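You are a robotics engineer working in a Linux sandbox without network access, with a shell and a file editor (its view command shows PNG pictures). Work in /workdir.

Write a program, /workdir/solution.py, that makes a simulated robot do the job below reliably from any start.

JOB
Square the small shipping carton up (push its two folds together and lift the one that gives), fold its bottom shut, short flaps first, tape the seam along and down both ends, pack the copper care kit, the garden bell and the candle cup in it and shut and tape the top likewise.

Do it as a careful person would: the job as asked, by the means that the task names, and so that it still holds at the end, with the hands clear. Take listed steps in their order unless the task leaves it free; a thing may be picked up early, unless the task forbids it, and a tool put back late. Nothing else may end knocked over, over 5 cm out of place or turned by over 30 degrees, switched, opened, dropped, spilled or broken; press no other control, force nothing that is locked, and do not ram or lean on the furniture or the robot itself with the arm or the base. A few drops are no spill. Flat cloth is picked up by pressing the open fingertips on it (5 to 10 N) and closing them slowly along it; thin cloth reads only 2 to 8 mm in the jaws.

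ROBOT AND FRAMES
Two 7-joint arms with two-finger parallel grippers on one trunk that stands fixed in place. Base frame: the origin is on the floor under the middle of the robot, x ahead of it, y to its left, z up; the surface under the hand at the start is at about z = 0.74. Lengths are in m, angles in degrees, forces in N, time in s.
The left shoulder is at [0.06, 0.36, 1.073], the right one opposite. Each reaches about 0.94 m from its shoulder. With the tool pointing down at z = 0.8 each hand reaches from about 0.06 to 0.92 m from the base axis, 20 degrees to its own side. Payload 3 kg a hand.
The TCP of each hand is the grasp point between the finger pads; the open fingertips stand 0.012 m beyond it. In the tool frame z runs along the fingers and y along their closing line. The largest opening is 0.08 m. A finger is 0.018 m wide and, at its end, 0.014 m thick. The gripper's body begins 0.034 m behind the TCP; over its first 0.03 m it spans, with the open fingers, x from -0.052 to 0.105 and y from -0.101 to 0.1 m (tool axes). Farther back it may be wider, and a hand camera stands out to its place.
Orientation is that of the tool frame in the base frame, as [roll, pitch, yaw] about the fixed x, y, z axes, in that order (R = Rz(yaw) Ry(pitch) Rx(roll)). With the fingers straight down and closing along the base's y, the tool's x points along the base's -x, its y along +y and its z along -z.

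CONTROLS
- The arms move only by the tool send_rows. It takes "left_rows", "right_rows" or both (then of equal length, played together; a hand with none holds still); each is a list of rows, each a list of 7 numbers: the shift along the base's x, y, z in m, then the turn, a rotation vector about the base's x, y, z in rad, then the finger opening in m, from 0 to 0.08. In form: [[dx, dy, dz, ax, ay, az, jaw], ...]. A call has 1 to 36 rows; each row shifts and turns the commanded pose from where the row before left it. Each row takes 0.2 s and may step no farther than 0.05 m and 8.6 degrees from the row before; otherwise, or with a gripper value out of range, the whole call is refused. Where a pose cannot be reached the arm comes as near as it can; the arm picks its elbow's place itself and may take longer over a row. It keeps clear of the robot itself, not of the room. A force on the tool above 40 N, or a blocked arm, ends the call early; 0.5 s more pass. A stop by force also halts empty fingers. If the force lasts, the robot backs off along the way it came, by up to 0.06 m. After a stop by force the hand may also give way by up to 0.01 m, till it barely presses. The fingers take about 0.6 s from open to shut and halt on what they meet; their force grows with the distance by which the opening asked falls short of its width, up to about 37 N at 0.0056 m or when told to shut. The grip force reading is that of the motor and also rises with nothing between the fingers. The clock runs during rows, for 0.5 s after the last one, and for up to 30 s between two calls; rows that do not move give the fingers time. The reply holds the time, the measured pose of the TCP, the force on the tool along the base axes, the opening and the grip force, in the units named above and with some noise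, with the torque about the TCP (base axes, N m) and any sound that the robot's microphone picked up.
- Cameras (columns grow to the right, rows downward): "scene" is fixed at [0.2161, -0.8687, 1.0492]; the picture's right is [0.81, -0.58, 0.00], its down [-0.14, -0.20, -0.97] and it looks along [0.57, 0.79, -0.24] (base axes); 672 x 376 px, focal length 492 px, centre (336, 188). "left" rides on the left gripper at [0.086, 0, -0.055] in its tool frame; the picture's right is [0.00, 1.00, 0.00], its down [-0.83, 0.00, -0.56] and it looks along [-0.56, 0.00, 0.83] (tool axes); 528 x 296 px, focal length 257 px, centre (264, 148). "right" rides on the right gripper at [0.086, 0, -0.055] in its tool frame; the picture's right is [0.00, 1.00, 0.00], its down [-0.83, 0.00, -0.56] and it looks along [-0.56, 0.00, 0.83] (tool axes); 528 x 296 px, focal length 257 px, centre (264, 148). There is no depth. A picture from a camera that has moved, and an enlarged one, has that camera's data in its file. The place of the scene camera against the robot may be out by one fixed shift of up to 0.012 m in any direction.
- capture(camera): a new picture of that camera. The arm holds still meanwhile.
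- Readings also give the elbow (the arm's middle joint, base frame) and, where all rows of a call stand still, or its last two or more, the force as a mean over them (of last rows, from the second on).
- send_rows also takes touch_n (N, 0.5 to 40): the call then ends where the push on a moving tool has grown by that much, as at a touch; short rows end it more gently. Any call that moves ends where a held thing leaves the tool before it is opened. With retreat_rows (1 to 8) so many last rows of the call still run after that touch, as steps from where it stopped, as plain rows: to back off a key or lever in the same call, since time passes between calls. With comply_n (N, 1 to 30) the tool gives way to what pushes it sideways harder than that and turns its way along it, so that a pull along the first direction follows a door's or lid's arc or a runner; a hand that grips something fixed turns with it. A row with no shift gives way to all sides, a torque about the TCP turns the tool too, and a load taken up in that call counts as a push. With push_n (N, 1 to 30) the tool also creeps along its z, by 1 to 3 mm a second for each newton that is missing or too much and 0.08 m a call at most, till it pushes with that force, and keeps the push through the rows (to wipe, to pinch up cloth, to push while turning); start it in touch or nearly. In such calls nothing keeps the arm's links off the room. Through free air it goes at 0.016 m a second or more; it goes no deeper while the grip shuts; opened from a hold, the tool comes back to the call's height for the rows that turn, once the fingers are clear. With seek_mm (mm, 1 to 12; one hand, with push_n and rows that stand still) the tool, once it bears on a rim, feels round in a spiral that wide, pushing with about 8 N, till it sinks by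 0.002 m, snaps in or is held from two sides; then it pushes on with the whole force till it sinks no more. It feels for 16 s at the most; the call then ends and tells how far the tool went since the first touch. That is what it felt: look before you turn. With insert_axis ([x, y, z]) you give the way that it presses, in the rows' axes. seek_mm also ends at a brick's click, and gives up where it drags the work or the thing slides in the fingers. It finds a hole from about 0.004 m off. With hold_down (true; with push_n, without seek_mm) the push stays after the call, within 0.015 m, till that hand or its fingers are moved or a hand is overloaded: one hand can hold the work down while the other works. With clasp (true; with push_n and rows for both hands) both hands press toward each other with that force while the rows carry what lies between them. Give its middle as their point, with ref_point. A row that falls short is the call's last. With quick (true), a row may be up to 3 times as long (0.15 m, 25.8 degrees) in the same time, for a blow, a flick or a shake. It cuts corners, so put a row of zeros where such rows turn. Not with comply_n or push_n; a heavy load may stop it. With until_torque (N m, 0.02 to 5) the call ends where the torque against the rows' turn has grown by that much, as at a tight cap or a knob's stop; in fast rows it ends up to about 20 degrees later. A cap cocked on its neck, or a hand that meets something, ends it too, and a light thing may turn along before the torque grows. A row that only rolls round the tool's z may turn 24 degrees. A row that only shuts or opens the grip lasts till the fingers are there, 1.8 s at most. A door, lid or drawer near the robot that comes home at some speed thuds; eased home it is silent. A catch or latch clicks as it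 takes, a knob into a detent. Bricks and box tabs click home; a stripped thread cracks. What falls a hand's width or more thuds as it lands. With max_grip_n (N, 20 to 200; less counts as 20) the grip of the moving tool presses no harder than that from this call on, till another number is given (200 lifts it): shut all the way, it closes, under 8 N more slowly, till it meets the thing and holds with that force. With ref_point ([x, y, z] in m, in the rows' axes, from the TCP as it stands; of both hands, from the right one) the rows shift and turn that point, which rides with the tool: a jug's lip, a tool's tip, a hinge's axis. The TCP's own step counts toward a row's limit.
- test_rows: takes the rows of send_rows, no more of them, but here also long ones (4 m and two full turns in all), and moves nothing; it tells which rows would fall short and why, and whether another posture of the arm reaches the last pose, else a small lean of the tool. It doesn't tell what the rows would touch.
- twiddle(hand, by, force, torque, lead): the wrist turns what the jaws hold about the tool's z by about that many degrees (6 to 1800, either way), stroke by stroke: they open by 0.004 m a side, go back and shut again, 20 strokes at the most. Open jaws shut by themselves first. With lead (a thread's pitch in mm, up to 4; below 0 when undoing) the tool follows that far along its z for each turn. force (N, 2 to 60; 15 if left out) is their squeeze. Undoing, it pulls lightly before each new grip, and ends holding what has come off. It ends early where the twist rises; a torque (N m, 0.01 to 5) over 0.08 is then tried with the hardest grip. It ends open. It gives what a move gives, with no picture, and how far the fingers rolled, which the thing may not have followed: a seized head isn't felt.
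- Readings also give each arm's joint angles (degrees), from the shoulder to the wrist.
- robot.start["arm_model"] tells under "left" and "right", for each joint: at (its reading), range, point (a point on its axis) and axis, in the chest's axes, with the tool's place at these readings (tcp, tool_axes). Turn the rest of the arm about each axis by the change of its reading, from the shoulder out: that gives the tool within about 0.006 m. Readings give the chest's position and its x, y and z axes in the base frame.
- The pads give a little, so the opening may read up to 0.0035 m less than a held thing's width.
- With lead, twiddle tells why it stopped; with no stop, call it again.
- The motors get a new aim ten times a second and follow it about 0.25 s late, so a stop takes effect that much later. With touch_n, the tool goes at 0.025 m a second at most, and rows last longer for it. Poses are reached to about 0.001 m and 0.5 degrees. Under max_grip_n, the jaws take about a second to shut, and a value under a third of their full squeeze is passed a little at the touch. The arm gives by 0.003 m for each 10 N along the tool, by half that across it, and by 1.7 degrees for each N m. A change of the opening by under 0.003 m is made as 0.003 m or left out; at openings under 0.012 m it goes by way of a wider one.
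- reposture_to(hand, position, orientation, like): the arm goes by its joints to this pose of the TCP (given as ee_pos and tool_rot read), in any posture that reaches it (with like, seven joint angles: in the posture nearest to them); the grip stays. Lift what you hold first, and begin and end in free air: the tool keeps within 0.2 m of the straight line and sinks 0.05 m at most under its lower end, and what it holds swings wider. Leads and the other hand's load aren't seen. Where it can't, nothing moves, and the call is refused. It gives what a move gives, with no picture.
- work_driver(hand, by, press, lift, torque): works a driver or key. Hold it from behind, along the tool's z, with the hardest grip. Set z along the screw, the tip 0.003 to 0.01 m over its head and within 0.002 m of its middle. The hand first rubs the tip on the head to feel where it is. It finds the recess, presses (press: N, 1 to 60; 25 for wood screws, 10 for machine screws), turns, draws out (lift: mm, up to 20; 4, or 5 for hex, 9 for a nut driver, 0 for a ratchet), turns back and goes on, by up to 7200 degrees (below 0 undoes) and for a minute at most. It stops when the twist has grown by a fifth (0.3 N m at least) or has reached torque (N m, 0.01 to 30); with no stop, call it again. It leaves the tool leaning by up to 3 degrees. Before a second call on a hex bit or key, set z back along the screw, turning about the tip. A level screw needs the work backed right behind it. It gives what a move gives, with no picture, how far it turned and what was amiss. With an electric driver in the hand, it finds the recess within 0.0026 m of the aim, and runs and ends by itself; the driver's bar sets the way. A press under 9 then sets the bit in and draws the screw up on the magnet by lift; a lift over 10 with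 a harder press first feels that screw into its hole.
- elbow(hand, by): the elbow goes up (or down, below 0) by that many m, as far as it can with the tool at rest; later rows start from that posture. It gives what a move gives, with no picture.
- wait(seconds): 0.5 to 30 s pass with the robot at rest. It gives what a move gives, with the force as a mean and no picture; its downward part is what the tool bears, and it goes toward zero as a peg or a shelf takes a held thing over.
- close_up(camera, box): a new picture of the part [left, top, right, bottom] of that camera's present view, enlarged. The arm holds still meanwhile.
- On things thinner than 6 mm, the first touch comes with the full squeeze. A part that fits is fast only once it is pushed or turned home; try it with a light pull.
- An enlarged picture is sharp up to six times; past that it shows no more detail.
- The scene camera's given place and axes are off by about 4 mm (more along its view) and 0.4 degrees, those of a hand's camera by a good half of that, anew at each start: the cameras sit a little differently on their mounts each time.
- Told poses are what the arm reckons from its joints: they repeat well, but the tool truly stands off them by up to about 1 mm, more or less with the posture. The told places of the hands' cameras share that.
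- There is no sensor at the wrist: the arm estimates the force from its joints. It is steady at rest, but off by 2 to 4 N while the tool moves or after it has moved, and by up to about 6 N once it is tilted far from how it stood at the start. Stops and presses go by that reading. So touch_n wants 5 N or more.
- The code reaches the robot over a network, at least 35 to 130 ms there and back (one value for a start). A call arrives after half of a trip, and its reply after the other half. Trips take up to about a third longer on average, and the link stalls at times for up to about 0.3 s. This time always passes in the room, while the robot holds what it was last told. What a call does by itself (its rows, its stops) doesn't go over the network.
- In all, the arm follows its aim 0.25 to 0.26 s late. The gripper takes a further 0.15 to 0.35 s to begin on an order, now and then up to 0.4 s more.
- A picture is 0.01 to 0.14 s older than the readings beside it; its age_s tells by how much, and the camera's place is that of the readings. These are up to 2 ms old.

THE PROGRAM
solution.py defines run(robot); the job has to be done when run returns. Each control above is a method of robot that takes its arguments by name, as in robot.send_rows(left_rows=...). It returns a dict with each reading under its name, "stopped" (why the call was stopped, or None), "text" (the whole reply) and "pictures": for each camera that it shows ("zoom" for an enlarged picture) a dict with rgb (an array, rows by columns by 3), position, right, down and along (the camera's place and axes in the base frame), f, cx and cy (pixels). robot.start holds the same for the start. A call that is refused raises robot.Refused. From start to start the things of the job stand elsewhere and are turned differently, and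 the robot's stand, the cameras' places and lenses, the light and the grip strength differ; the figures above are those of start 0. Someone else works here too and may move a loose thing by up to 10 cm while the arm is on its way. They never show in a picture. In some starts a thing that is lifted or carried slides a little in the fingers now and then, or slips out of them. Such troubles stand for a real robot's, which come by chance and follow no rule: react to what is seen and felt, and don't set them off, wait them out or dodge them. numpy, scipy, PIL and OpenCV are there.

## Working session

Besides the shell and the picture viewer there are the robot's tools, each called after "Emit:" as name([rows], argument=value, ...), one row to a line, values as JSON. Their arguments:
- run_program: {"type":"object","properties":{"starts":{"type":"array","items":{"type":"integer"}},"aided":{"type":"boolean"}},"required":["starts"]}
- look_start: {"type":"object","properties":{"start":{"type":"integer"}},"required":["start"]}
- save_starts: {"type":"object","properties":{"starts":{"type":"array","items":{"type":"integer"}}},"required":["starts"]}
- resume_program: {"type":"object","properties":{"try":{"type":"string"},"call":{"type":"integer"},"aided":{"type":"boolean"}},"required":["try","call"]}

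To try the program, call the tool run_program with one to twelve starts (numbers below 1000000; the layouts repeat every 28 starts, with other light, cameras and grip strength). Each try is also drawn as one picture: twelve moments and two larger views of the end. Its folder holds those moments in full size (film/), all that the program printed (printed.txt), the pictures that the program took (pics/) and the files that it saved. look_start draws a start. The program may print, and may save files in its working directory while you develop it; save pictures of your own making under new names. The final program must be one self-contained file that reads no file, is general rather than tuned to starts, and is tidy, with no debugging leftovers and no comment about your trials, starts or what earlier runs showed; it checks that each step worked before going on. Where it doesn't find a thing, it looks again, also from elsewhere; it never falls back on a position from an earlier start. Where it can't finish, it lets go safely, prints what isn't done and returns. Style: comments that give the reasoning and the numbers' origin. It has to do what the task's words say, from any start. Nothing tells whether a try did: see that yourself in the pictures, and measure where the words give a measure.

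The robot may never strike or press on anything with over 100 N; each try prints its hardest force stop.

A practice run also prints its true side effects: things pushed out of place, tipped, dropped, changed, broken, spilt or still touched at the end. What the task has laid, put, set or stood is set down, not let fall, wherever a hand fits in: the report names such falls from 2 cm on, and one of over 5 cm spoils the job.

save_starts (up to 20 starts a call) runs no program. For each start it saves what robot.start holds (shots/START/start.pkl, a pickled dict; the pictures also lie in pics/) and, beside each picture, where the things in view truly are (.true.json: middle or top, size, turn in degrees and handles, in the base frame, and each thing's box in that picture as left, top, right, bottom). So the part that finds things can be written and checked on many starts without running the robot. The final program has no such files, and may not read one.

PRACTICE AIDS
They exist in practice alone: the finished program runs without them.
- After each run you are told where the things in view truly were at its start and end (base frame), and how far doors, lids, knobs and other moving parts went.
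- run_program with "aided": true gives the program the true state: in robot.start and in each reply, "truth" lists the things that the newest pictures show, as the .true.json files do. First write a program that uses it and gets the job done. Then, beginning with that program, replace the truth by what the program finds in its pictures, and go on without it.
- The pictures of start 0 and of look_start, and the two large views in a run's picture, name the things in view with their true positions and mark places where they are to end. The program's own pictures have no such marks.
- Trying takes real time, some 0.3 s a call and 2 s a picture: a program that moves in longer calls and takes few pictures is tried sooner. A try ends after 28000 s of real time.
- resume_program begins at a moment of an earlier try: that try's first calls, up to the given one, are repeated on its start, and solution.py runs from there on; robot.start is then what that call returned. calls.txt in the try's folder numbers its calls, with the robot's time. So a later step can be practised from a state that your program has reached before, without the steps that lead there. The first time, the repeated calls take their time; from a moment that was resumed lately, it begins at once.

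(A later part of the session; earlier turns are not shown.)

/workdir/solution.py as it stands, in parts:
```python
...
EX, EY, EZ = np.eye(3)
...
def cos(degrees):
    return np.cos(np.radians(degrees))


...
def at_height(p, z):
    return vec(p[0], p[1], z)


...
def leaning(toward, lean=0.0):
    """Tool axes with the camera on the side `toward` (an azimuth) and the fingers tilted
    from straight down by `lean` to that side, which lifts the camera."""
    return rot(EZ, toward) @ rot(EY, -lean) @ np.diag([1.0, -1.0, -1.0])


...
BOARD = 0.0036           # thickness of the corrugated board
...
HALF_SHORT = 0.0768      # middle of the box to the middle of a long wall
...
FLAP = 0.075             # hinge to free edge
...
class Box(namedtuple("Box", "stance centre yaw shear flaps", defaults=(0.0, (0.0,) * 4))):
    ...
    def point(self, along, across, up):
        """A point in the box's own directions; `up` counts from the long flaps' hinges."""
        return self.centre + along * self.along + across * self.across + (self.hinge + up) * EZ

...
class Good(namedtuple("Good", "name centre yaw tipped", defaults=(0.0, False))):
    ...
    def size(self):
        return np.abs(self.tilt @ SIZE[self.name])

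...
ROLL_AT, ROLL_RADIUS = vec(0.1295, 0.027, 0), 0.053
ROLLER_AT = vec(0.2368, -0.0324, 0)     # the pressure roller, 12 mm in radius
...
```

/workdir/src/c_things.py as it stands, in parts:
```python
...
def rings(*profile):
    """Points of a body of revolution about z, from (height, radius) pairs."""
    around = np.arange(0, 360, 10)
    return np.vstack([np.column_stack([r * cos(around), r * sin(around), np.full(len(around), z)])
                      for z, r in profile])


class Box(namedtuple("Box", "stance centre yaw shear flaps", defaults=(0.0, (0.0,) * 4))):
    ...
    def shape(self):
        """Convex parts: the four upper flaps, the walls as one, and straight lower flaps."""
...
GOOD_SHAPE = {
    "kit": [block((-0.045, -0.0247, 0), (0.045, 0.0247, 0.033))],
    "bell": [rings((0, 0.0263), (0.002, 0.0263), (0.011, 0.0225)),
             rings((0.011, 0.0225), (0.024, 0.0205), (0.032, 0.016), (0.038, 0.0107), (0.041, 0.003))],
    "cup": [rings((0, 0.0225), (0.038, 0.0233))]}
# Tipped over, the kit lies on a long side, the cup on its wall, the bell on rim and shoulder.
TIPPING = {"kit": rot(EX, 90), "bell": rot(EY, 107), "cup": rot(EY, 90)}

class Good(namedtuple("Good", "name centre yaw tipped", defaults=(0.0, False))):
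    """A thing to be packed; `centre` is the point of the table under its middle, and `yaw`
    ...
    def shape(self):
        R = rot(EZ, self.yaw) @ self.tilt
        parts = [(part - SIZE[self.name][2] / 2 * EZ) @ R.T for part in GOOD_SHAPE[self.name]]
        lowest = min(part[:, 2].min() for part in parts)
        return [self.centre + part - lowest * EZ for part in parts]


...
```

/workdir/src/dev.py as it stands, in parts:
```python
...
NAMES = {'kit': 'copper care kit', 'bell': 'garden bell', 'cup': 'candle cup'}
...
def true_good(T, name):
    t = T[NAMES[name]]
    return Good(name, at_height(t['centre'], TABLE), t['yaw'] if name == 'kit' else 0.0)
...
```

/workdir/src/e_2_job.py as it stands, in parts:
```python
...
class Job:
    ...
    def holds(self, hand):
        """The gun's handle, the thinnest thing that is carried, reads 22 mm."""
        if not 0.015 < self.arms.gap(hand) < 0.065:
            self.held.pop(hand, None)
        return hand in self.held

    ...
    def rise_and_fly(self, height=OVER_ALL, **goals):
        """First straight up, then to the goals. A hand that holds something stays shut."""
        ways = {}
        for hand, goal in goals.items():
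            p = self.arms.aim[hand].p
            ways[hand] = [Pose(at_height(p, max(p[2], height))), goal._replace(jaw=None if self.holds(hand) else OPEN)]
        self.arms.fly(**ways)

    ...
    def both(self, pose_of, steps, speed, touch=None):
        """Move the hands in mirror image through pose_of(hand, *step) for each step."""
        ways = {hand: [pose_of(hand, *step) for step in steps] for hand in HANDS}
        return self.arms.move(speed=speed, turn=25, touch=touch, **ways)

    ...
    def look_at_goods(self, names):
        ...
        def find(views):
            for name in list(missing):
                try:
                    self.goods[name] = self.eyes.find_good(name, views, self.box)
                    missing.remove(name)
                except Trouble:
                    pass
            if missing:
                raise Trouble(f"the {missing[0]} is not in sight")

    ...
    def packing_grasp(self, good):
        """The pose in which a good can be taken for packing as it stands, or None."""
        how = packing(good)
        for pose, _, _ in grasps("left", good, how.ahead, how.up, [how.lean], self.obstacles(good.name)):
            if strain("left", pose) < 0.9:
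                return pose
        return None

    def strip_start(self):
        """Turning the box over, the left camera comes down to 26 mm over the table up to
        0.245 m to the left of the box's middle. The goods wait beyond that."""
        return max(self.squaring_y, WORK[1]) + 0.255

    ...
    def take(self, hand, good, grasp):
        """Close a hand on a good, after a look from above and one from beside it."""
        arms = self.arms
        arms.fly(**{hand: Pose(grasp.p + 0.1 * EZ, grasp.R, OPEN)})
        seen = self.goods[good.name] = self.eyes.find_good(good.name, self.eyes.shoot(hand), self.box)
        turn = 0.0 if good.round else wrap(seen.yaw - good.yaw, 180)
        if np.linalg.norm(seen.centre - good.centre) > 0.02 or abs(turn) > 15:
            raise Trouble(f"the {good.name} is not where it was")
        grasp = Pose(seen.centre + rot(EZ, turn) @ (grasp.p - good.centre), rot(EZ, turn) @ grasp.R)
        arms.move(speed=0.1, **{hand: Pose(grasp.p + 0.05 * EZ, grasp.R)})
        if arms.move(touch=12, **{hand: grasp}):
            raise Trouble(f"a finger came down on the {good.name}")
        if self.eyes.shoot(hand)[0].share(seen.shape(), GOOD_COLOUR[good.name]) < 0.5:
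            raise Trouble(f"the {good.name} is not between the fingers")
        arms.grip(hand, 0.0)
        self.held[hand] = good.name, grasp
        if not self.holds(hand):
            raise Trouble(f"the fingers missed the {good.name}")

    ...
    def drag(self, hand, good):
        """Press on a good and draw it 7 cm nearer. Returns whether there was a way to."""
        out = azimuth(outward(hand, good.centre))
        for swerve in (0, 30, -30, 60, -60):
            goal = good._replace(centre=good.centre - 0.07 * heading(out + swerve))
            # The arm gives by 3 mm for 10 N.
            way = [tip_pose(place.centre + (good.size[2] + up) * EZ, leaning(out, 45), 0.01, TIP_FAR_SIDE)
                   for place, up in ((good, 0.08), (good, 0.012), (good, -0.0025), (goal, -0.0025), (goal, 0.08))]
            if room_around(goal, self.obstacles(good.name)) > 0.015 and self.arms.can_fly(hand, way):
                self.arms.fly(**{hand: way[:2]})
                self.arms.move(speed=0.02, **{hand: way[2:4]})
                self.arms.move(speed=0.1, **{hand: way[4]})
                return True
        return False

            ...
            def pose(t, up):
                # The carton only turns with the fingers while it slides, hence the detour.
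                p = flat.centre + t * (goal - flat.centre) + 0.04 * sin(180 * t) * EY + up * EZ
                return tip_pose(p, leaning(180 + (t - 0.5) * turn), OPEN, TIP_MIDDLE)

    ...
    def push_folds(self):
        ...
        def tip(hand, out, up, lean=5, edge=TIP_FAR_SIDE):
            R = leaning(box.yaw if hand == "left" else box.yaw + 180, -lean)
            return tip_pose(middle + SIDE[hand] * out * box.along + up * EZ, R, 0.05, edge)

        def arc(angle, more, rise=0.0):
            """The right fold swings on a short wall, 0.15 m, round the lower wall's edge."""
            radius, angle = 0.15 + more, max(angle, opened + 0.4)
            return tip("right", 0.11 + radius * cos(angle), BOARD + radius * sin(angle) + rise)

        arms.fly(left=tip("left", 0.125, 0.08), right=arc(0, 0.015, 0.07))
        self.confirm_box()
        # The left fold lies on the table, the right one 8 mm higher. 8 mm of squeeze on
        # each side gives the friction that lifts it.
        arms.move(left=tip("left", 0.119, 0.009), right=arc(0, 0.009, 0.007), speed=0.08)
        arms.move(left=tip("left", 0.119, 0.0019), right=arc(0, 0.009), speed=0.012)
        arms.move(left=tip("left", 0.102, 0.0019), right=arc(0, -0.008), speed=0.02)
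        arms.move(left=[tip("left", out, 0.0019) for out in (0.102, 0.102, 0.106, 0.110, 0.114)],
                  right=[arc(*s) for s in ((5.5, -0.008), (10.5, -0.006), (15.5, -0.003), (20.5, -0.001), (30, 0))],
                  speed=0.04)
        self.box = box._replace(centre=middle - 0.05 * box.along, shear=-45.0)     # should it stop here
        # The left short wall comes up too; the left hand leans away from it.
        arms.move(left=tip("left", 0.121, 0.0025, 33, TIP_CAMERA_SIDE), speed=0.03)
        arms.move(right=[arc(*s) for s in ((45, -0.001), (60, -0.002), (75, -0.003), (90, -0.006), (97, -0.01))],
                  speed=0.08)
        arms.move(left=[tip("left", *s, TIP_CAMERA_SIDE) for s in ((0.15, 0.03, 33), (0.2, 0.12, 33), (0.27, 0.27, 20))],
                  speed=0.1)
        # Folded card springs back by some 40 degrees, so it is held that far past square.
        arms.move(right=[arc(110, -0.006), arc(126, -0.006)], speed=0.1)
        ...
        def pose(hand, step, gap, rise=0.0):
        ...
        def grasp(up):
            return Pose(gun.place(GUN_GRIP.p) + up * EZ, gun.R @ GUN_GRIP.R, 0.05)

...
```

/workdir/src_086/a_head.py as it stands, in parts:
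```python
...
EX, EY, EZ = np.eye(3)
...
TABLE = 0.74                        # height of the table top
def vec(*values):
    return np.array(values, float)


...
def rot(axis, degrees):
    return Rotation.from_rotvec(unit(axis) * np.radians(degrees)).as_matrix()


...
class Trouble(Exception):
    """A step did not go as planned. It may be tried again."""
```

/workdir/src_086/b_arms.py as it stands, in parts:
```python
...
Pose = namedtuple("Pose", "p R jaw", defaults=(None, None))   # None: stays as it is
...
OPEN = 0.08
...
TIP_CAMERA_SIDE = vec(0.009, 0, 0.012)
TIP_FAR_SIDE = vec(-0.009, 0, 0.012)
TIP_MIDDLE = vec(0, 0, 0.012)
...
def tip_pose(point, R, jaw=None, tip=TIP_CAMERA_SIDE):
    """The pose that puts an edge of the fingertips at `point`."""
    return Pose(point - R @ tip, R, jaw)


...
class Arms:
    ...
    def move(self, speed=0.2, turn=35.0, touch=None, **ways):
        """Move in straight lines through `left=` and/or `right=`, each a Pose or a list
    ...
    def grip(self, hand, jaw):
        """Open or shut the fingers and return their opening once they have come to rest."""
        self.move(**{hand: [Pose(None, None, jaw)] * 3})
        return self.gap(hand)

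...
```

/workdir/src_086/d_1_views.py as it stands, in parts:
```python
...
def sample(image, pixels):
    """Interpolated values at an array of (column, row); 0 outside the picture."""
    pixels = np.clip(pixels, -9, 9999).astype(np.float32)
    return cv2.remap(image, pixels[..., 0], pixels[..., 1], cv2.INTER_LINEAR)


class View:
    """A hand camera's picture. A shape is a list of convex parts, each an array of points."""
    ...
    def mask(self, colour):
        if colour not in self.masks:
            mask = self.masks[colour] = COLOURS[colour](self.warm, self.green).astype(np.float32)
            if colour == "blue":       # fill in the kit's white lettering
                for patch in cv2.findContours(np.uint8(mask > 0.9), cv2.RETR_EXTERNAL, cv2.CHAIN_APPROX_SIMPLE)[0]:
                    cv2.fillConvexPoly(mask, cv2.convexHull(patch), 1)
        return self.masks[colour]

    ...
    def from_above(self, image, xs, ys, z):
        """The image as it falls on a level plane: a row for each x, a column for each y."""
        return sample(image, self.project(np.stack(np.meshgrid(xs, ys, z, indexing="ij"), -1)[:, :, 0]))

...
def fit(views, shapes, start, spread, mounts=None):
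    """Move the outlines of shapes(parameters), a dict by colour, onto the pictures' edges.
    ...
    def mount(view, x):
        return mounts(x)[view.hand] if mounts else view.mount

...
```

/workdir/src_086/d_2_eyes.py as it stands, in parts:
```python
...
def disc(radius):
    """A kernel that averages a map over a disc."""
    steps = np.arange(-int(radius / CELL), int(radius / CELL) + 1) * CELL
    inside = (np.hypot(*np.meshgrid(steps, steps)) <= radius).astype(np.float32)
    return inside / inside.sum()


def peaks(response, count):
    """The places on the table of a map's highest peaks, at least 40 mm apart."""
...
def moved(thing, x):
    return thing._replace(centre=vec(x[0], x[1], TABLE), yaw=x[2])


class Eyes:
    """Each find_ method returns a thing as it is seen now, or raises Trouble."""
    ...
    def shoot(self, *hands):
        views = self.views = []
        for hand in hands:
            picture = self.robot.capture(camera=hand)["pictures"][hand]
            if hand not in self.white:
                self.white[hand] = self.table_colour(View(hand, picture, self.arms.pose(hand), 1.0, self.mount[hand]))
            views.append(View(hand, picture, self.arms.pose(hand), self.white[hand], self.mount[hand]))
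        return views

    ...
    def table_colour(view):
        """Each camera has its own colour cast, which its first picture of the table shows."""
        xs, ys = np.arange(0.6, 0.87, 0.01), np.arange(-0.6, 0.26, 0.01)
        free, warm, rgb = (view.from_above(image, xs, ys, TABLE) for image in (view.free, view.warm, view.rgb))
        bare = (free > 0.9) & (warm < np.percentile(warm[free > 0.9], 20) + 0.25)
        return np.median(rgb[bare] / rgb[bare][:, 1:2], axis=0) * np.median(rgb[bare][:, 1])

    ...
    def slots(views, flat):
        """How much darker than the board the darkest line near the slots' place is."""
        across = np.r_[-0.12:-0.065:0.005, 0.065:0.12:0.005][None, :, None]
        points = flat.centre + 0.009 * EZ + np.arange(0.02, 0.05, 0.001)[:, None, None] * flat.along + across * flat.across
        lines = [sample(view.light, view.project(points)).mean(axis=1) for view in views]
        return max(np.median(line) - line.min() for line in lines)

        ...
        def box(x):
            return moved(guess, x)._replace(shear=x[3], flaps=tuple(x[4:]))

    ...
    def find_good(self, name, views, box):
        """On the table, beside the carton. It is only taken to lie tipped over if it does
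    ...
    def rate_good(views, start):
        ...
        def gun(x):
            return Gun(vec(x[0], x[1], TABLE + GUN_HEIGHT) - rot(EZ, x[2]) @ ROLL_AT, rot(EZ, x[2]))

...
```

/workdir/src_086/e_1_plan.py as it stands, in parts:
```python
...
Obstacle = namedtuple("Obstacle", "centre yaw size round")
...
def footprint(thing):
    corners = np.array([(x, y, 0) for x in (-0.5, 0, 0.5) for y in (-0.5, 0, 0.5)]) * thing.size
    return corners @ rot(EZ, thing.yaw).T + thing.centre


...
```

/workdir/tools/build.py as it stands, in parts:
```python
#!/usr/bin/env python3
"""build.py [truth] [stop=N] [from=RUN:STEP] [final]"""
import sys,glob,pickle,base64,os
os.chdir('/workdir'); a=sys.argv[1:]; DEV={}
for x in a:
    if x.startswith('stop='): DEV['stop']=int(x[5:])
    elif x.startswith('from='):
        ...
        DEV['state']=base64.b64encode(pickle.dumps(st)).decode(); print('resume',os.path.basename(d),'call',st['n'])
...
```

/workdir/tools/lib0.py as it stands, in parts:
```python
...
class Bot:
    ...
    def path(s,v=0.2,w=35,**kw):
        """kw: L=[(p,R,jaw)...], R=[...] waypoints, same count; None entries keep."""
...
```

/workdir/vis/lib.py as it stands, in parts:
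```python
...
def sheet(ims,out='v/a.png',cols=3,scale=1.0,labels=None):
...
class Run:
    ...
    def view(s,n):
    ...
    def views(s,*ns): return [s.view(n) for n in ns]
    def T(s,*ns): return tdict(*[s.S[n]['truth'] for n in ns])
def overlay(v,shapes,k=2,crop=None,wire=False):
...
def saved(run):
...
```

```bash
cd /workdir && cat > vis/t29.py <<'EOF'
exec(open('/workdir/vis/lib.py').read())
r=saved('091'); ims=[]; labels=[]
print(r.T(295)[NAMES['bell']], r.T(293)[NAMES['cup']])
for yaw in (0,60,120,180,240,300):
    v=r.view(295); g,q=Eyes.rate_good([v],Good('bell',vec(0.685,0.273,TABLE),yaw,True)); print(g,q)
    ims.append(overlay(v,{'brown':g.shape()},k=2,crop=(400,350),wire=True)); labels.append(f'{g.yaw:.0f} {q:.2f}')
ims.append(cv2.resize((v.mask('brown')*255).astype(np.uint8),None,fx=0.75,fy=0.75)); labels.append('')
ims.append(cv2.resize(v.picture['rgb'],None,fx=0.75,fy=0.75)); labels.append('')
sheet(ims,cols=4,scale=0.9,labels=labels)
EOF
python3 vis/t29.py
```

```text
{'name': 'garden bell', 'centre': [0.685, 0.273, 0.759], 'size': [0.053, 0.053, 0.051], 'yaw': -95.0, 'tilt': 107, 'foot_top_z': [0.716, 0.802]} {'name': 'candle cup', 'centre': [0.77, 0.132, 0.764], 'size': [0.049, 0.048, 0.038], 'yaw': -49.0, 'tilt': 89, 'foot_top_z': [0.73, 0.798]}
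Good(name='bell', centre=array([0.6957, 0.2764, 0.74  ]), yaw=np.float64(39.9013323066469), tipped=True) 0.3333333333333333
Good(name='bell', centre=array([0.6957, 0.2764, 0.74  ]), yaw=np.float64(39.9013323066469), tipped=True) 0.3333333333333333
Good(name='bell', centre=array([0.6823, 0.2748, 0.74  ]), yaw=np.float64(159.66151497830893), tipped=True) 0.4444444444444444
Good(name='bell', centre=array([0.6823, 0.2748, 0.74  ]), yaw=np.float64(159.66151497830893), tipped=True) 0.4444444444444444
Good(name='bell', centre=array([0.6931, 0.2633, 0.74  ]), yaw=np.float64(277.5960908907962), tipped=True) 0.30080163633668583
Good(name='bell', centre=array([0.6931, 0.2633, 0.74  ]), yaw=np.float64(277.5960908907962), tipped=True) 0.30080163633668583
```

View /workdir/v/a.png

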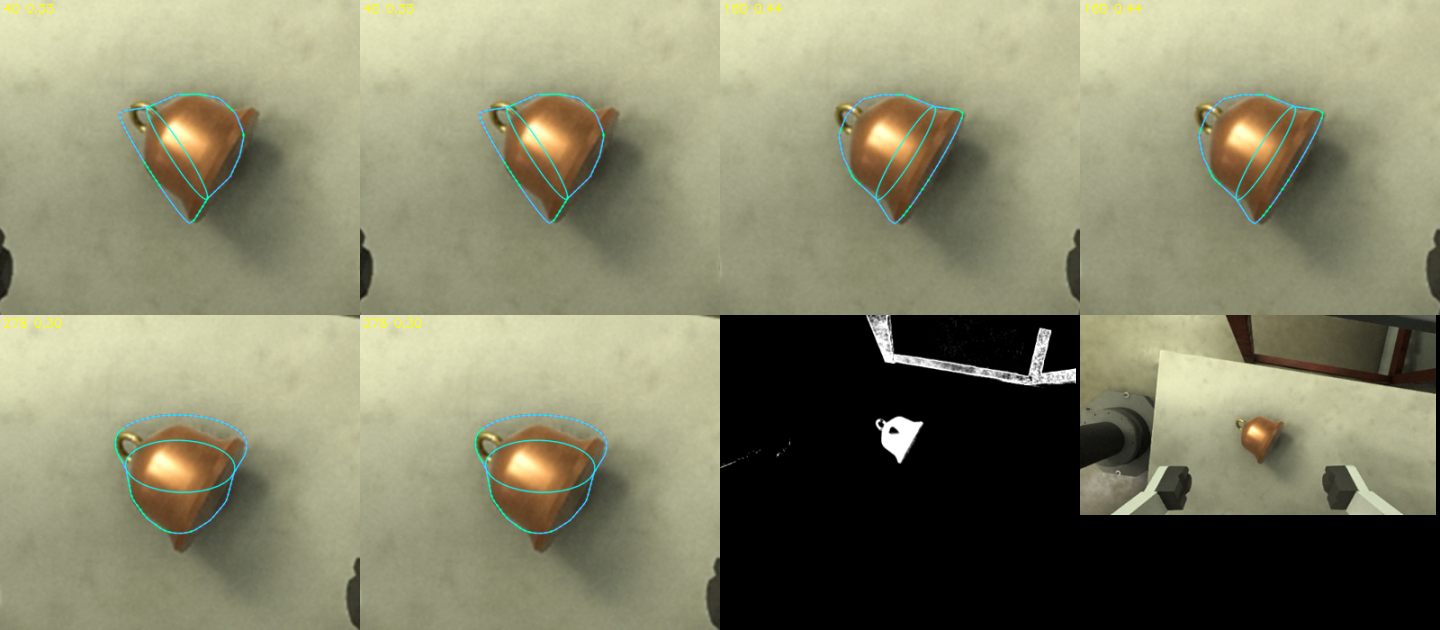

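```bash
cd /workdir && cat > vis/t29.py <<'EOF'
exec(open('/workdir/vis/lib.py').read())
r=saved('091'); ims=[]; labels=[]
def prof(x):
    return [rings((0,0.0263),(0.002,0.0263),(0.008,x[0])),rings((0.008,x[0]),(0.016,x[1]),(0.024,x[2]),(0.032,x[3]),(x[5]-0.003,x[4]),(x[5],0.003))]
def shp(x):
    GOOD_SHAPE['bell']=prof(x[3:])
    return {'brown':Good('bell',vec(x[0],x[1],TABLE),x[2],True).shape()}
vs=r.views(295,291,293)
x=vec(0.684,0.273,160,0.0225,0.0215,0.0205,0.016,0.0107,0.041)
for k in range(3):
    x,q=fit(vs,shp,x,[0.003,0.003,5]+[0.002]*6); print(x,q)
for v in vs: ims.append(overlay(v,shp(x),k=4,crop=(400,350)))
# standing close views
ns=[n for n,s in r.S.items() if s['who'].startswith('take')]; print(ns)
for n in ns:
    T=r.T(n)
    if NAMES['bell'] in T and T[NAMES['bell']]['tilt']<5:
        g=true_good(T,'bell'); v=r.view(n); g,q=Eyes.rate_good([v],g); ims.append(overlay(v,{'brown':g.shape()},k=3,crop=(400,350))); print(n,q)
sheet(ims,cols=4,scale=0.9)
EOF
python3 vis/t29.py
```

```text
[  0.6827   0.2742 160.8586   0.0214   0.0206   0.0198   0.0145   0.0107   0.0393] 0.7222222222222222
[  0.6823   0.2744 160.6126   0.0212   0.0204   0.0197   0.013    0.0107   0.0377] 0.7741935483870968
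[  0.682    0.2747 160.051    0.0211   0.0204   0.0196   0.0118   0.0107   0.0361] 0.7983870967741935
[219, 222, 231, 234, 242, 245, 255, 258, 275, 278, 295, 307, 319, 331, 343, 355, 367, 379]
219 0.0
222 0.0
231 1.0
234 1.0
```

View /workdir/v/a.png

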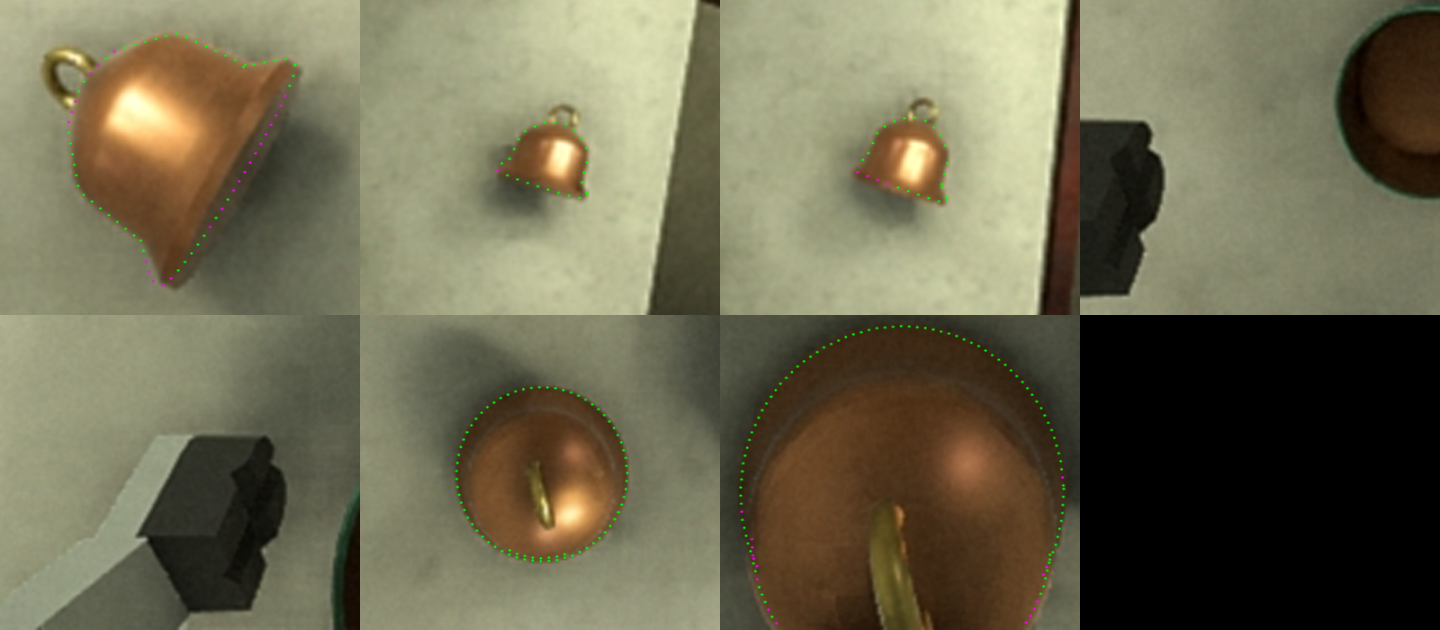

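```bash
cd /workdir && cat > vis/t29.py <<'EOF'
exec(open('/workdir/vis/lib.py').read())
r=saved('091'); ims=[]; labels=[]
def prof(x):
    return [rings((0,0.0263),(x[6],0.0263),(0.011,x[0])),rings((0.011,x[0]),(0.025,x[2]),(0.032,x[3]),(0.0365,x[4]),(x[5],0.003))]
def shp(x):
    GOOD_SHAPE['bell']=prof(x[3:]); TIPPING['bell']=rot(EY,x[10])
    return {'brown':Good('bell',vec(x[0],x[1],TABLE),x[2],True).shape()}
vs=r.views(295,291,293)
x=vec(0.684,0.273,160,0.0225,0.0215,0.0205,0.016,0.0107,0.039,0.003,107)
for k in range(3):
    x,q=fit(vs,shp,x,[0.003,0.003,5]+[0.002]*7+[3]); print(x,q)
for v in vs: ims.append(overlay(v,shp(x),k=4,crop=(400,350)))
sheet(ims,cols=4,scale=0.9)
EOF
python3 vis/t29.py
```

```text
[  0.6839   0.2737 161.4145   0.0211   0.0215   0.0199   0.0149   0.0094   0.0379   0.0022 105.3246] 0.7580645161290323
[  0.6828   0.2744 160.8522   0.0207   0.0215   0.0196   0.0135   0.0082   0.0373   0.0013 102.4317] 0.8292682926829268
[  0.6824   0.2746 160.5097   0.0207   0.0215   0.0195   0.0125   0.0072   0.0372   0.0007 100.7218] 0.9349593495934959
```

View /workdir/v/a.png

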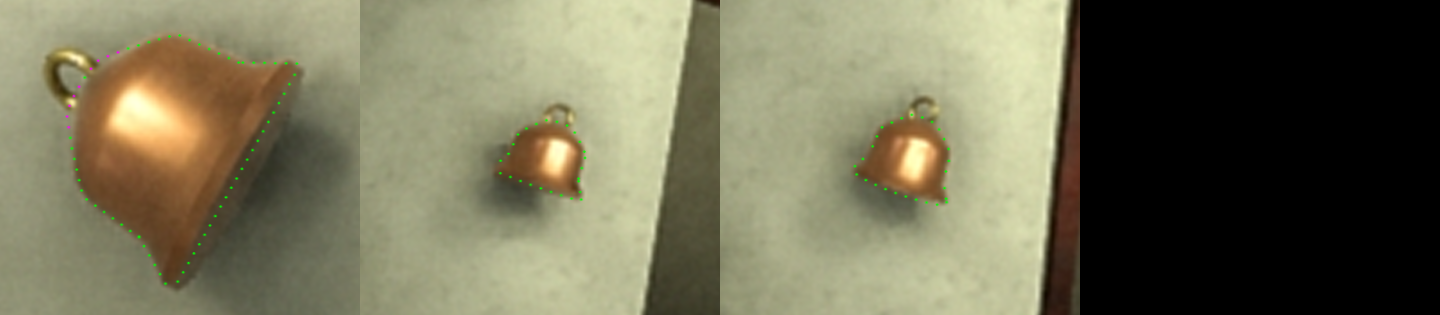

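```bash
cd /workdir && cat > vis/t30.py <<'EOF'
exec(open('/workdir/vis/lib.py').read())
OLD=GOOD_SHAPE['bell']
NEW=[rings((0, 0.0263), (0.002, 0.0263), (0.011, 0.021)), rings((0.011, 0.021), (0.025, 0.0197), (0.032, 0.0135), (0.038, 0.003))]
import collections
out=collections.defaultdict(list)
for d in sorted(glob.glob('runs/085_*')):
    run=os.path.basename(d); r=saved(run)
    for n,s in r.S.items():
        if s['cam']=='left' and s['who'].startswith(('take:','look_at_goods')):
            T=r.T(n)
            if NAMES['bell'] in T and T[NAMES['bell']]['tilt']<5 and T[NAMES['bell']]['centre'][2]<0.77:
                g=true_good(T,'bell'); res=[]
                for P in (OLD,NEW):
                    GOOD_SHAPE['bell']=P; f,q=Eyes.rate_good([r.view(n)],g); res+=[q,np.linalg.norm(f.centre-g.centre)*1000]
                if max(res[0],res[2])>0.3: out[s['who'][:4]].append(res)
for k,v in out.items(): v=np.array(v); print(k,len(v),v.mean(0),np.percentile(v,5,axis=0),np.percentile(v,95,axis=0))
GOOD_SHAPE['bell']=NEW
r=saved('091')
for t in (101,104,107):
  TIPPING['bell']=rot(EY,t)
  for n in (291,293,295): print(t,n,Eyes.rate_good([r.view(n)],Good('bell',vec(0.685,0.273,TABLE),180,True)))
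EOF
python3 vis/t30.py
```

```text
look 85 [0.9944 1.6365 0.9967 1.6242] [0.9688 0.3296 0.9667 0.4   ] [1.     4.6955 1.     4.1008]
take 78 [0.9344 1.4641 0.9765 1.5572] [0.7342 0.175  0.9255 0.2921] [1.     5.1426 1.     5.0131]
101 291 (Good(name='bell', centre=array([0.6824, 0.2737, 0.74  ]), yaw=np.float64(162.36312611846554), tipped=True), 0.9230769230769231)
101 293 (Good(name='bell', centre=array([0.682 , 0.2738, 0.74  ]), yaw=np.float64(162.29214297561415), tipped=True), 1.0)
101 295 (Good(name='bell', centre=array([0.6826, 0.2747, 0.74  ]), yaw=np.float64(160.41473582349494), tipped=True), 0.9130434782608695)
104 291 (Good(name='bell', centre=array([0.6832, 0.2738, 0.74  ]), yaw=np.float64(162.60480908381862), tipped=True), 1.0)
104 293 (Good(name='bell', centre=array([0.6831, 0.2738, 0.74  ]), yaw=np.float64(162.4387015589173), tipped=True), 1.0)
104 295 (Good(name='bell', centre=array([0.6823, 0.2747, 0.74  ]), yaw=np.float64(160.33051329303777), tipped=True), 0.7681159420289855)
107 291 (Good(name='bell', centre=array([0.683 , 0.2741, 0.74  ]), yaw=np.float64(162.2118764769393), tipped=True), 1.0)
107 293 (Good(name='bell', centre=array([0.6842, 0.2735, 0.74  ]), yaw=np.float64(161.7831450350092), tipped=True), 0.9642857142857143)
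107 295 (Good(name='bell', centre=array([0.6823, 0.2746, 0.74  ]), yaw=np.float64(159.9399310380366), tipped=True), 0.5428571428571428)
```

```bash
cd /workdir && python3 - <<'EOF'
import re
def sub(f,a,b):
    s=open(f).read(); assert s.count(a)==1,(f,a,s.count(a)); open(f,'w').write(s.replace(a,b))
sub('src/c_things.py','''    "bell": [rings((0, 0.0263), (0.002, 0.0263), (0.011, 0.0225)),
             rings((0.011, 0.0225), (0.024, 0.0205), (0.032, 0.016), (0.038, 0.0107), (0.041, 0.003))],''',
'''    "bell": [rings((0, 0.0263), (0.002, 0.0263), (0.011, 0.021)),
             rings((0.011, 0.021), (0.025, 0.0197), (0.032, 0.0135), (0.038, 0.003))],''')
sub('src/c_things.py','rot(EY, 107)','rot(EY, 102)')
sub('src/e_2_job.py','''                try:
                    self.goods[name] = self.eyes.find_good(name, views, self.box)
                    missing.remove(name)
                except Trouble:
                    pass
''','''                try:
                    seen, known = self.eyes.find_good(name, views, self.box), self.goods.get(name)
                except Trouble:
                    continue
                # From afar a lying cup can pass for a standing one; a close look knew better.
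                if not (known and known.tipped and np.linalg.norm(seen.centre - known.centre) < 0.01):
                    self.goods[name] = seen
                missing.remove(name)
''')
sub('src/e_2_job.py','''        if np.linalg.norm(seen.centre - good.centre) > 0.02 or abs(turn) > 15:
            raise Trouble(f"the {good.name} is not where it was")''','''        if np.linalg.norm(seen.centre - good.centre) > 0.02 or abs(turn) > 15 or seen.tipped != good.tipped:
            raise Trouble(f"the {good.name} does not lie as it was seen")''')
EOF
python3 tools/build.py T from=085_start58:9 exp=ex/t10.py
```

```text
resume 085_start58 call 215
```

Emit:
resume_program(try="085_start58", call=215, aided=true)

```text
start 58: the program ran to its end; ended at 744 s after 187 calls; force stops 0; side effects: none; picture: runs/092_start58/film.png
truly, at the start (base frame, m): copper care kit middle [0.685, 0.122, 0.756], turned 26.0 degrees; small shipping carton inside top [0.69, -0.175, 0.818], turned -90.0 degrees; garden bell middle [0.784, 0.125, 0.765], turned -76.0 degrees; candle cup middle [0.805, 0.207, 0.759], turned 146.0 degrees; small shipping carton back bottom flap middle [0.646, -0.325, 0.751], turned to 0.0 degrees (shut 90.0, open 0.0); small shipping carton right bottom flap middle [0.65, -0.36, 0.744], turned to -0.0 degrees (shut 90.0, open 0.0); small shipping carton front bottom flap middle [0.646, -0.175, 0.742], turned to 0.0 degrees (shut 90.0, open 0.0); small shipping carton left bottom flap middle [0.65, -0.14, 0.748], turned to 0.0 degrees (shut 90.0, open 0.0); small shipping carton back wall middle [0.74, -0.325, 0.751], turned to 178.0 degrees (shut 90.0, open 0.0); small shipping carton right wall middle [0.74, -0.36,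 0.744], turned to 2.0 degrees (shut 90.0, open 0.0); small shipping carton left wall middle [0.74, -0.14, 0.748], turned to 2.0 degrees (shut 90.0, open 0.0); narrow gold wing middle [0.71, 0.815, 0.774], turned -90.0 degrees
truly, at the end (base frame, m): small shipping carton middle [0.675, -0.022, 0.797], turned 0.0 degrees; candle cup middle [0.677, -0.077, 0.8], turned 178.0 degrees; small shipping carton front top flap middle [0.675, -0.048, 0.881], turned to 42.4 degrees (shut 90.0, open 0.0); small shipping carton back top flap middle [0.682, -0.151, 0.882], turned to 41.2 degrees (shut 90.0, open 0.0); small shipping carton left top flap middle [0.605, -0.098, 0.847], turned to 93.8 degrees (shut 90.0, open 0.0); small shipping carton left wall middle [0.567, -0.1, 0.797], turned to 87.4 degrees (shut 90.0, open 0.0); small shipping carton back wall middle [0.682, -0.176, 0.797], turned to 92.6 degrees (shut 90.0, open 0.0)
truly, parts that move: small shipping carton back bottom flap turns from 90 (shut) to 0 (open) degrees: 0 at the start, 0 to 90 on the way, 90 at the end; small shipping carton right bottom flap turns from 90 (shut) to 0 (open) degrees: -0 at the start, -0 to 91.1 on the way, 90.9 at the end; small shipping carton front bottom flap turns from 90 (shut) to 0 (open) degrees: 0 at the start, 0 to 90.3 on the way, 90.2 at the end; small shipping carton left bottom flap turns from 90 (shut) to 0 (open) degrees: 0 at the start, 0 to 91.8 on the way, 91 at the end; small shipping carton back wall turns from 90 (shut) to 0 (open) degrees: 178 at the start, 92.6 to 178 on the way, 92.6 at the end; small shipping carton right wall turns from 90 (shut) to 0 (open) degrees: 2 at the start, 2 to 87.4 on the way, 87.4 at the end; small shipping carton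 left wall turns from 90 (shut) to 0 (open) degrees: 2 at the start, 2 to 87.4 on the way, 87.4 at the end; small shipping carton left top flap turns from 90 (shut) to 0 (open) degrees: -0.1 at the start, -0.1 to 157.8 on the way, 93.8 at the end
Trying to pack the care kit: injected fault
Trying to pack the cup: the cup does not lie as it was seen
ok 16 calls 402
```

```bash
cd /workdir && awk 'length>110 {print FILENAME":"FNR": "$0}' src/[a-y]_*.py; python3 tools/build.py final && python3 -m pyflakes solution.py 2>&1 | head; grep -n "DEV\|start [0-9]\|trial\|earlier" solution.py
```

```text
src/d_1_views.py:52:                 for patch in cv2.findContours(np.uint8(mask > 0.9), cv2.RETR_EXTERNAL, cv2.CHAIN_APPROX_SIMPLE)[0]:
src/d_2_eyes.py:57:                 self.white[hand] = self.table_colour(View(hand, picture, self.arms.pose(hand), 1.0, self.mount[hand]))
src/d_2_eyes.py:65:         free, warm, rgb = (view.from_above(image, xs, ys, TABLE) for image in (view.free, view.warm, view.rgb))
src/d_2_eyes.py:89:             x, met = fit(views, lambda x: {"brown": moved(flat, x).shape()}, (*flat.centre[:2], flat.yaw), (0.02, 0.02, 5))
src/d_2_eyes.py:98:         points = flat.centre + 0.009 * EZ + np.arange(0.02, 0.05, 0.001)[:, None, None] * flat.along + across * flat.across
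src/d_2_eyes.py:108:         x, met = fit(views, lambda x: {"brown": moved(flat, x).shape()}, np.r_[flat.centre[:2], flat.yaw, np.zeros(12)],
src/d_2_eyes.py:142:             x = max((np.where(np.arange(8) == index, angle, x) for angle in (x[index], *range(-90, 100, 10))), key=score)
src/d_2_eyes.py:144:         x, met = fit(views, lambda x: {"brown": box(x).shape()}, x, [0.01, 0.01, 4, 4] + [12 if standing else 2] * 4)
src/d_2_eyes.py:179:                 steps += (seen * np.clip(sample(view.light, on) - sample(view.light, off), -0.5, 1)).sum(axis=1)
src/d_2_eyes.py:216:         places = peaks(1.6 * cv2.filter2D(chart, -1, disc(0.024)) - 2 * cv2.filter2D(chart, -1, disc(0.06)), 4)
src/e_1_plan.py:122:                 goal = Pose(place.centre + rot(EZ, turn) @ (grasp.p - good.centre), leaning(toward + turn, lean))
src/e_1b_roller.py:36:         return Pose(box.point(along, 0, BOARD + up) + self.sunk * forward + R @ (grip.p - ROLLER_AT), R @ grip.R)
src/e_2_job.py:96:             ways[hand] = [Pose(at_height(p, max(p[2], height))), goal._replace(jaw=None if self.holds(hand) else OPEN)]
src/e_2_job.py:181:         return others + [Obstacle(self.box.centre, self.box.yaw, (0.23, 2 * (HALF_SHORT + FLAP), 0.19), False)]
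src/e_2_job.py:197:         return footprint(good)[:, 1].min() > self.strip_start() - 0.008 and self.packing_grasp(good) is not None
src/e_2_job.py:215:         obstacles = self.obstacles(good.name) + [Obstacle(self.box.centre, self.box.yaw, (0.38, 0.27, 0.02), False)]
src/e_2_job.py:270:                    for place, up in ((good, 0.08), (good, 0.012), (good, -0.0025), (goal, -0.0025), (goal, 0.08))]
src/e_2_job.py:425:                   right=[arc(*s) for s in ((5.5, -0.008), (10.5, -0.006), (15.5, -0.003), (20.5, -0.001), (30, 0))],
src/e_2_job.py:430:         arms.move(right=[arc(*s) for s in ((45, -0.001), (60, -0.002), (75, -0.003), (90, -0.006), (97, -0.01))],
src/e_2_job.py:432:         arms.move(left=[tip("left", *s, TIP_CAMERA_SIDE) for s in ((0.15, 0.03, 33), (0.2, 0.12, 33), (0.27, 0.27, 20))],
src/e_2_job.py:541:             return tip_pose(self.box.point(along, 0.012, up - BOARD), leaning(self.box.yaw + 90), OPEN, TIP_MIDDLE)
src/e_2_job.py:588:             self.both(pose, [(-0.05, 0.012, 60), (-0.03, 0.03, 60), (-0.005, 0.05, 50), (0.025, 0.04), (0.029, 0.037)], 0.08)
src/e_2_job.py:692:         if np.linalg.norm(gun.place(ROLL_AT) - home.place(ROLL_AT)) < 0.025 and gun.R[:, 0] @ home.R[:, 0] > cos(15):
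python3.13: No module named pyflakes
215:        pose, which clears any offset that earlier stops have left."""
540:                for trial in (best + step, best - step):
541:                    value = score(trial)
543:                        best, top = trial, value
1718:        if self.tape_on_top(box) and self.is_sealed():      # by an earlier attempt
```

```bash
cd /workdir && cp -r src src_092 && python3 - <<'EOF'
def sub(f,a,b):
    f='src/'+f; s=open(f).read(); assert s.count(a)==1,(f,a,s.count(a)); open(f,'w').write(s.replace(a,b))
sub('d_1_views.py','''                for patch in cv2.findContours(np.uint8(mask > 0.9), cv2.RETR_EXTERNAL, cv2.CHAIN_APPROX_SIMPLE)[0]:
''','''                patches, _ = cv2.findContours(np.uint8(mask > 0.9), cv2.RETR_EXTERNAL, cv2.CHAIN_APPROX_SIMPLE)
                for patch in patches:
''')
sub('d_2_eyes.py','''            picture = self.robot.capture(camera=hand)["pictures"][hand]
            if hand not in self.white:
                self.white[hand] = self.table_colour(View(hand, picture, self.arms.pose(hand), 1.0, self.mount[hand]))
            views.append(View(hand, picture, self.arms.pose(hand), self.white[hand], self.mount[hand]))
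''','''            picture, pose = self.robot.capture(camera=hand)["pictures"][hand], self.arms.pose(hand)
            if hand not in self.white:
                self.white[hand] = self.table_colour(View(hand, picture, pose, 1.0, self.mount[hand]))
            views.append(View(hand, picture, pose, self.white[hand], self.mount[hand]))
''')
sub('d_2_eyes.py','''        free, warm, rgb = (view.from_above(image, xs, ys, TABLE) for image in (view.free, view.warm, view.rgb))
''','''        free, warm, rgb = (view.from_above(image, xs, ys, TABLE)
                           for image in (view.free, view.warm, view.rgb))
''')
sub('d_2_eyes.py','''            x, met = fit(views, lambda x: {"brown": moved(flat, x).shape()}, (*flat.centre[:2], flat.yaw), (0.02, 0.02, 5))
''','''            x, met = fit(views, lambda x: {"brown": moved(flat, x).shape()},
                         (*flat.centre[:2], flat.yaw), (0.02, 0.02, 5))
''')
sub('d_2_eyes.py','''        across = np.r_[-0.12:-0.065:0.005, 0.065:0.12:0.005][None, :, None]
        points = flat.centre + 0.009 * EZ + np.arange(0.02, 0.05, 0.001)[:, None, None] * flat.along + across * flat.across
''','''        along = np.arange(0.02, 0.05, 0.001)[:, None, None]
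        across = np.r_[-0.12:-0.065:0.005, 0.065:0.12:0.005][None, :, None]
        points = flat.centre + 0.009 * EZ + along * flat.along + across * flat.across
''')
sub('d_2_eyes.py','''        x, met = fit(views, lambda x: {"brown": moved(flat, x).shape()}, np.r_[flat.centre[:2], flat.yaw, np.zeros(12)],
''','''        x, met = fit(views, lambda x: {"brown": moved(flat, x).shape()},
                     np.r_[flat.centre[:2], flat.yaw, np.zeros(12)],
''')
sub('d_2_eyes.py','''            x = max((np.where(np.arange(8) == index, angle, x) for angle in (x[index], *range(-90, 100, 10))), key=score)
''','''            angles = x[index], *range(-90, 100, 10)
            x = max((np.where(np.arange(8) == index, angle, x) for angle in angles), key=score)
''')
sub('d_2_eyes.py','''        x, met = fit(views, lambda x: {"brown": box(x).shape()}, x, [0.01, 0.01, 4, 4] + [12 if standing else 2] * 4)
''','''        spread = [0.01, 0.01, 4, 4] + [12 if standing else 2] * 4
        x, met = fit(views, lambda x: {"brown": box(x).shape()}, x, spread)
''')
sub('d_2_eyes.py','''                steps += (seen * np.clip(sample(view.light, on) - sample(view.light, off), -0.5, 1)).sum(axis=1)
''','''                darkening = np.clip(sample(view.light, on) - sample(view.light, off), -0.5, 1)
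                steps += (seen * darkening).sum(axis=1)
''')
sub('d_2_eyes.py','''        places = peaks(1.6 * cv2.filter2D(chart, -1, disc(0.024)) - 2 * cv2.filter2D(chart, -1, disc(0.06)), 4)
''','''        patch, surroundings = (cv2.filter2D(chart, -1, disc(radius)) for radius in (0.024, 0.06))
        places = peaks(1.6 * patch - 2 * surroundings, 4)
''')
sub('e_1_plan.py','''                goal = Pose(place.centre + rot(EZ, turn) @ (grasp.p - good.centre), leaning(toward + turn, lean))
''','''                p = place.centre + rot(EZ, turn) @ (grasp.p - good.centre)
                goal = Pose(p, leaning(toward + turn, lean))
''')
sub('e_1b_roller.py','''        return Pose(box.point(along, 0, BOARD + up) + self.sunk * forward + R @ (grip.p - ROLLER_AT), R @ grip.R)
''','''        axle = box.point(along, 0, BOARD + up) + self.sunk * forward
        return Pose(axle + R @ (grip.p - ROLLER_AT), R @ grip.R)
''')
J='e_2_job.py'
sub(J,'''            p = self.arms.aim[hand].p
            ways[hand] = [Pose(at_height(p, max(p[2], height))), goal._replace(jaw=None if self.holds(hand) else OPEN)]
''','''            p, jaw = self.arms.aim[hand].p, None if self.holds(hand) else OPEN
            ways[hand] = [Pose(at_height(p, max(p[2], height))), goal._replace(jaw=jaw)]
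''')
sub(J,'''        return others + [Obstacle(self.box.centre, self.box.yaw, (0.23, 2 * (HALF_SHORT + FLAP), 0.19), False)]
''','''        with_spread_flaps = 0.23, 2 * (HALF_SHORT + FLAP), 0.19
        return others + [Obstacle(self.box.centre, self.box.yaw, with_spread_flaps, False)]
''')
sub(J,'''        return footprint(good)[:, 1].min() > self.strip_start() - 0.008 and self.packing_grasp(good) is not None
''','''        in_strip = footprint(good)[:, 1].min() > self.strip_start() - 0.008
        return in_strip and self.packing_grasp(good) is not None
''')
sub(J,'''        obstacles = self.obstacles(good.name) + [Obstacle(self.box.centre, self.box.yaw, (0.38, 0.27, 0.02), False)]
''','''        flat = Obstacle(self.box.centre, self.box.yaw, (0.38, 0.27, 0.02), False)
        obstacles = self.obstacles(good.name) + [flat]
''')
sub(J,'''            way = [tip_pose(place.centre + (good.size[2] + up) * EZ, leaning(out, 45), 0.01, TIP_FAR_SIDE)
                   for place, up in ((good, 0.08), (good, 0.012), (good, -0.0025), (goal, -0.0025), (goal, 0.08))]
''','''            stations = (good, 0.08), (good, 0.012), (good, -0.0025), (goal, -0.0025), (goal, 0.08)
            way = [tip_pose(place.centre + (good.size[2] + up) * EZ, leaning(out, 45), 0.01, TIP_FAR_SIDE)
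                   for place, up in stations]
''')
sub(J,'''        arms.move(left=[tip("left", out, 0.0019) for out in (0.102, 0.102, 0.106, 0.110, 0.114)],
                  right=[arc(*s) for s in ((5.5, -0.008), (10.5, -0.006), (15.5, -0.003), (20.5, -0.001), (30, 0))],
                  speed=0.04)
''','''        lifting = (5.5, -0.008), (10.5, -0.006), (15.5, -0.003), (20.5, -0.001), (30, 0)
        arms.move(left=[tip("left", out, 0.0019) for out in (0.102, 0.102, 0.106, 0.110, 0.114)],
                  right=[arc(*step) for step in lifting], speed=0.04)
''')
sub(J,'''        arms.move(right=[arc(*s) for s in ((45, -0.001), (60, -0.002), (75, -0.003), (90, -0.006), (97, -0.01))],
                  speed=0.08)
        arms.move(left=[tip("left", *s, TIP_CAMERA_SIDE) for s in ((0.15, 0.03, 33), (0.2, 0.12, 33), (0.27, 0.27, 20))],
                  speed=0.1)
''','''        raising = (45, -0.001), (60, -0.002), (75, -0.003), (90, -0.006), (97, -0.01)
        arms.move(right=[arc(*step) for step in raising], speed=0.08)
        leaving = (0.15, 0.03, 33), (0.2, 0.12, 33), (0.27, 0.27, 20)
        arms.move(left=[tip("left", *step, TIP_CAMERA_SIDE) for step in leaving], speed=0.1)
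''')
sub(J,'''            return tip_pose(self.box.point(along, 0.012, up - BOARD), leaning(self.box.yaw + 90), OPEN, TIP_MIDDLE)
''','''            point = self.box.point(along, 0.012, up - BOARD)
            return tip_pose(point, leaning(self.box.yaw + 90), OPEN, TIP_MIDDLE)
''')
sub(J,'''            self.both(pose, [(-0.05, 0.012, 60), (-0.03, 0.03, 60), (-0.005, 0.05, 50), (0.025, 0.04), (0.029, 0.037)], 0.08)
''','''            self.both(pose, [(-0.05, 0.012, 60), (-0.03, 0.03, 60), (-0.005, 0.05, 50),
                             (0.025, 0.04), (0.029, 0.037)], 0.08)
''')
sub(J,'''        if np.linalg.norm(gun.place(ROLL_AT) - home.place(ROLL_AT)) < 0.025 and gun.R[:, 0] @ home.R[:, 0] > cos(15):
''','''        off = np.linalg.norm(gun.place(ROLL_AT) - home.place(ROLL_AT))
        if off < 0.025 and gun.R[:, 0] @ home.R[:, 0] > cos(15):      # half of what counts as displaced
''')
sub(J,'''# by an earlier attempt''','''# when the step is begun again''')
s=open('src/b_arms.py').read().rstrip('\n')+'\n'; open('src/b_arms.py','w').write(s)
EOF
awk 'length>110 {print FILENAME":"FNR": "$0}' src/[a-y]_*.py; python3 tools/build.py final; wc solution.py; python3 - <<'EOF'
import ast,re
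s=open('/workdir/solution.py').read(); t=ast.parse(s)
names=set()
for n in ast.walk(t):
    if isinstance(n,(ast.FunctionDef,ast.ClassDef)): names.add(n.name)
for n in t.body:
    if isinstance(n,ast.Assign):
        for x in ast.walk(n.targets[0]):
            if isinstance(x,ast.Name): names.add(x.id)
for n in sorted(names):
    if len(re.findall(r'\b'+n+r'\b',s))<2: print('unused',n)
print(re.findall(r'\n{4,}.*',s))
EOF
```

```text
src/d_1_views.py:52:                 patches, _ = cv2.findContours(np.uint8(mask > 0.9), cv2.RETR_EXTERNAL, cv2.CHAIN_APPROX_SIMPLE)
 1883 11367 93529 solution.py
[]
```

```bash
cd /workdir && python3 - <<'EOF'
f='src/d_1_views.py'; s=open(f).read()
a='''                patches, _ = cv2.findContours(np.uint8(mask > 0.9), cv2.RETR_EXTERNAL, cv2.CHAIN_APPROX_SIMPLE)
                for patch in patches:
'''
b='''                solid = np.uint8(mask > 0.9)
                for patch in cv2.findContours(solid, cv2.RETR_EXTERNAL, cv2.CHAIN_APPROX_SIMPLE)[0]:
'''
assert a in s; open(f,'w').write(s.replace(a,b))
EOF
python3 tools/build.py final; awk 'length>110' solution.py; rm -rf src_093; cp -r src src_093; md5sum solution.py
```

```text
6b15f0238b31047accb9b77e77d51b14  solution.py
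```

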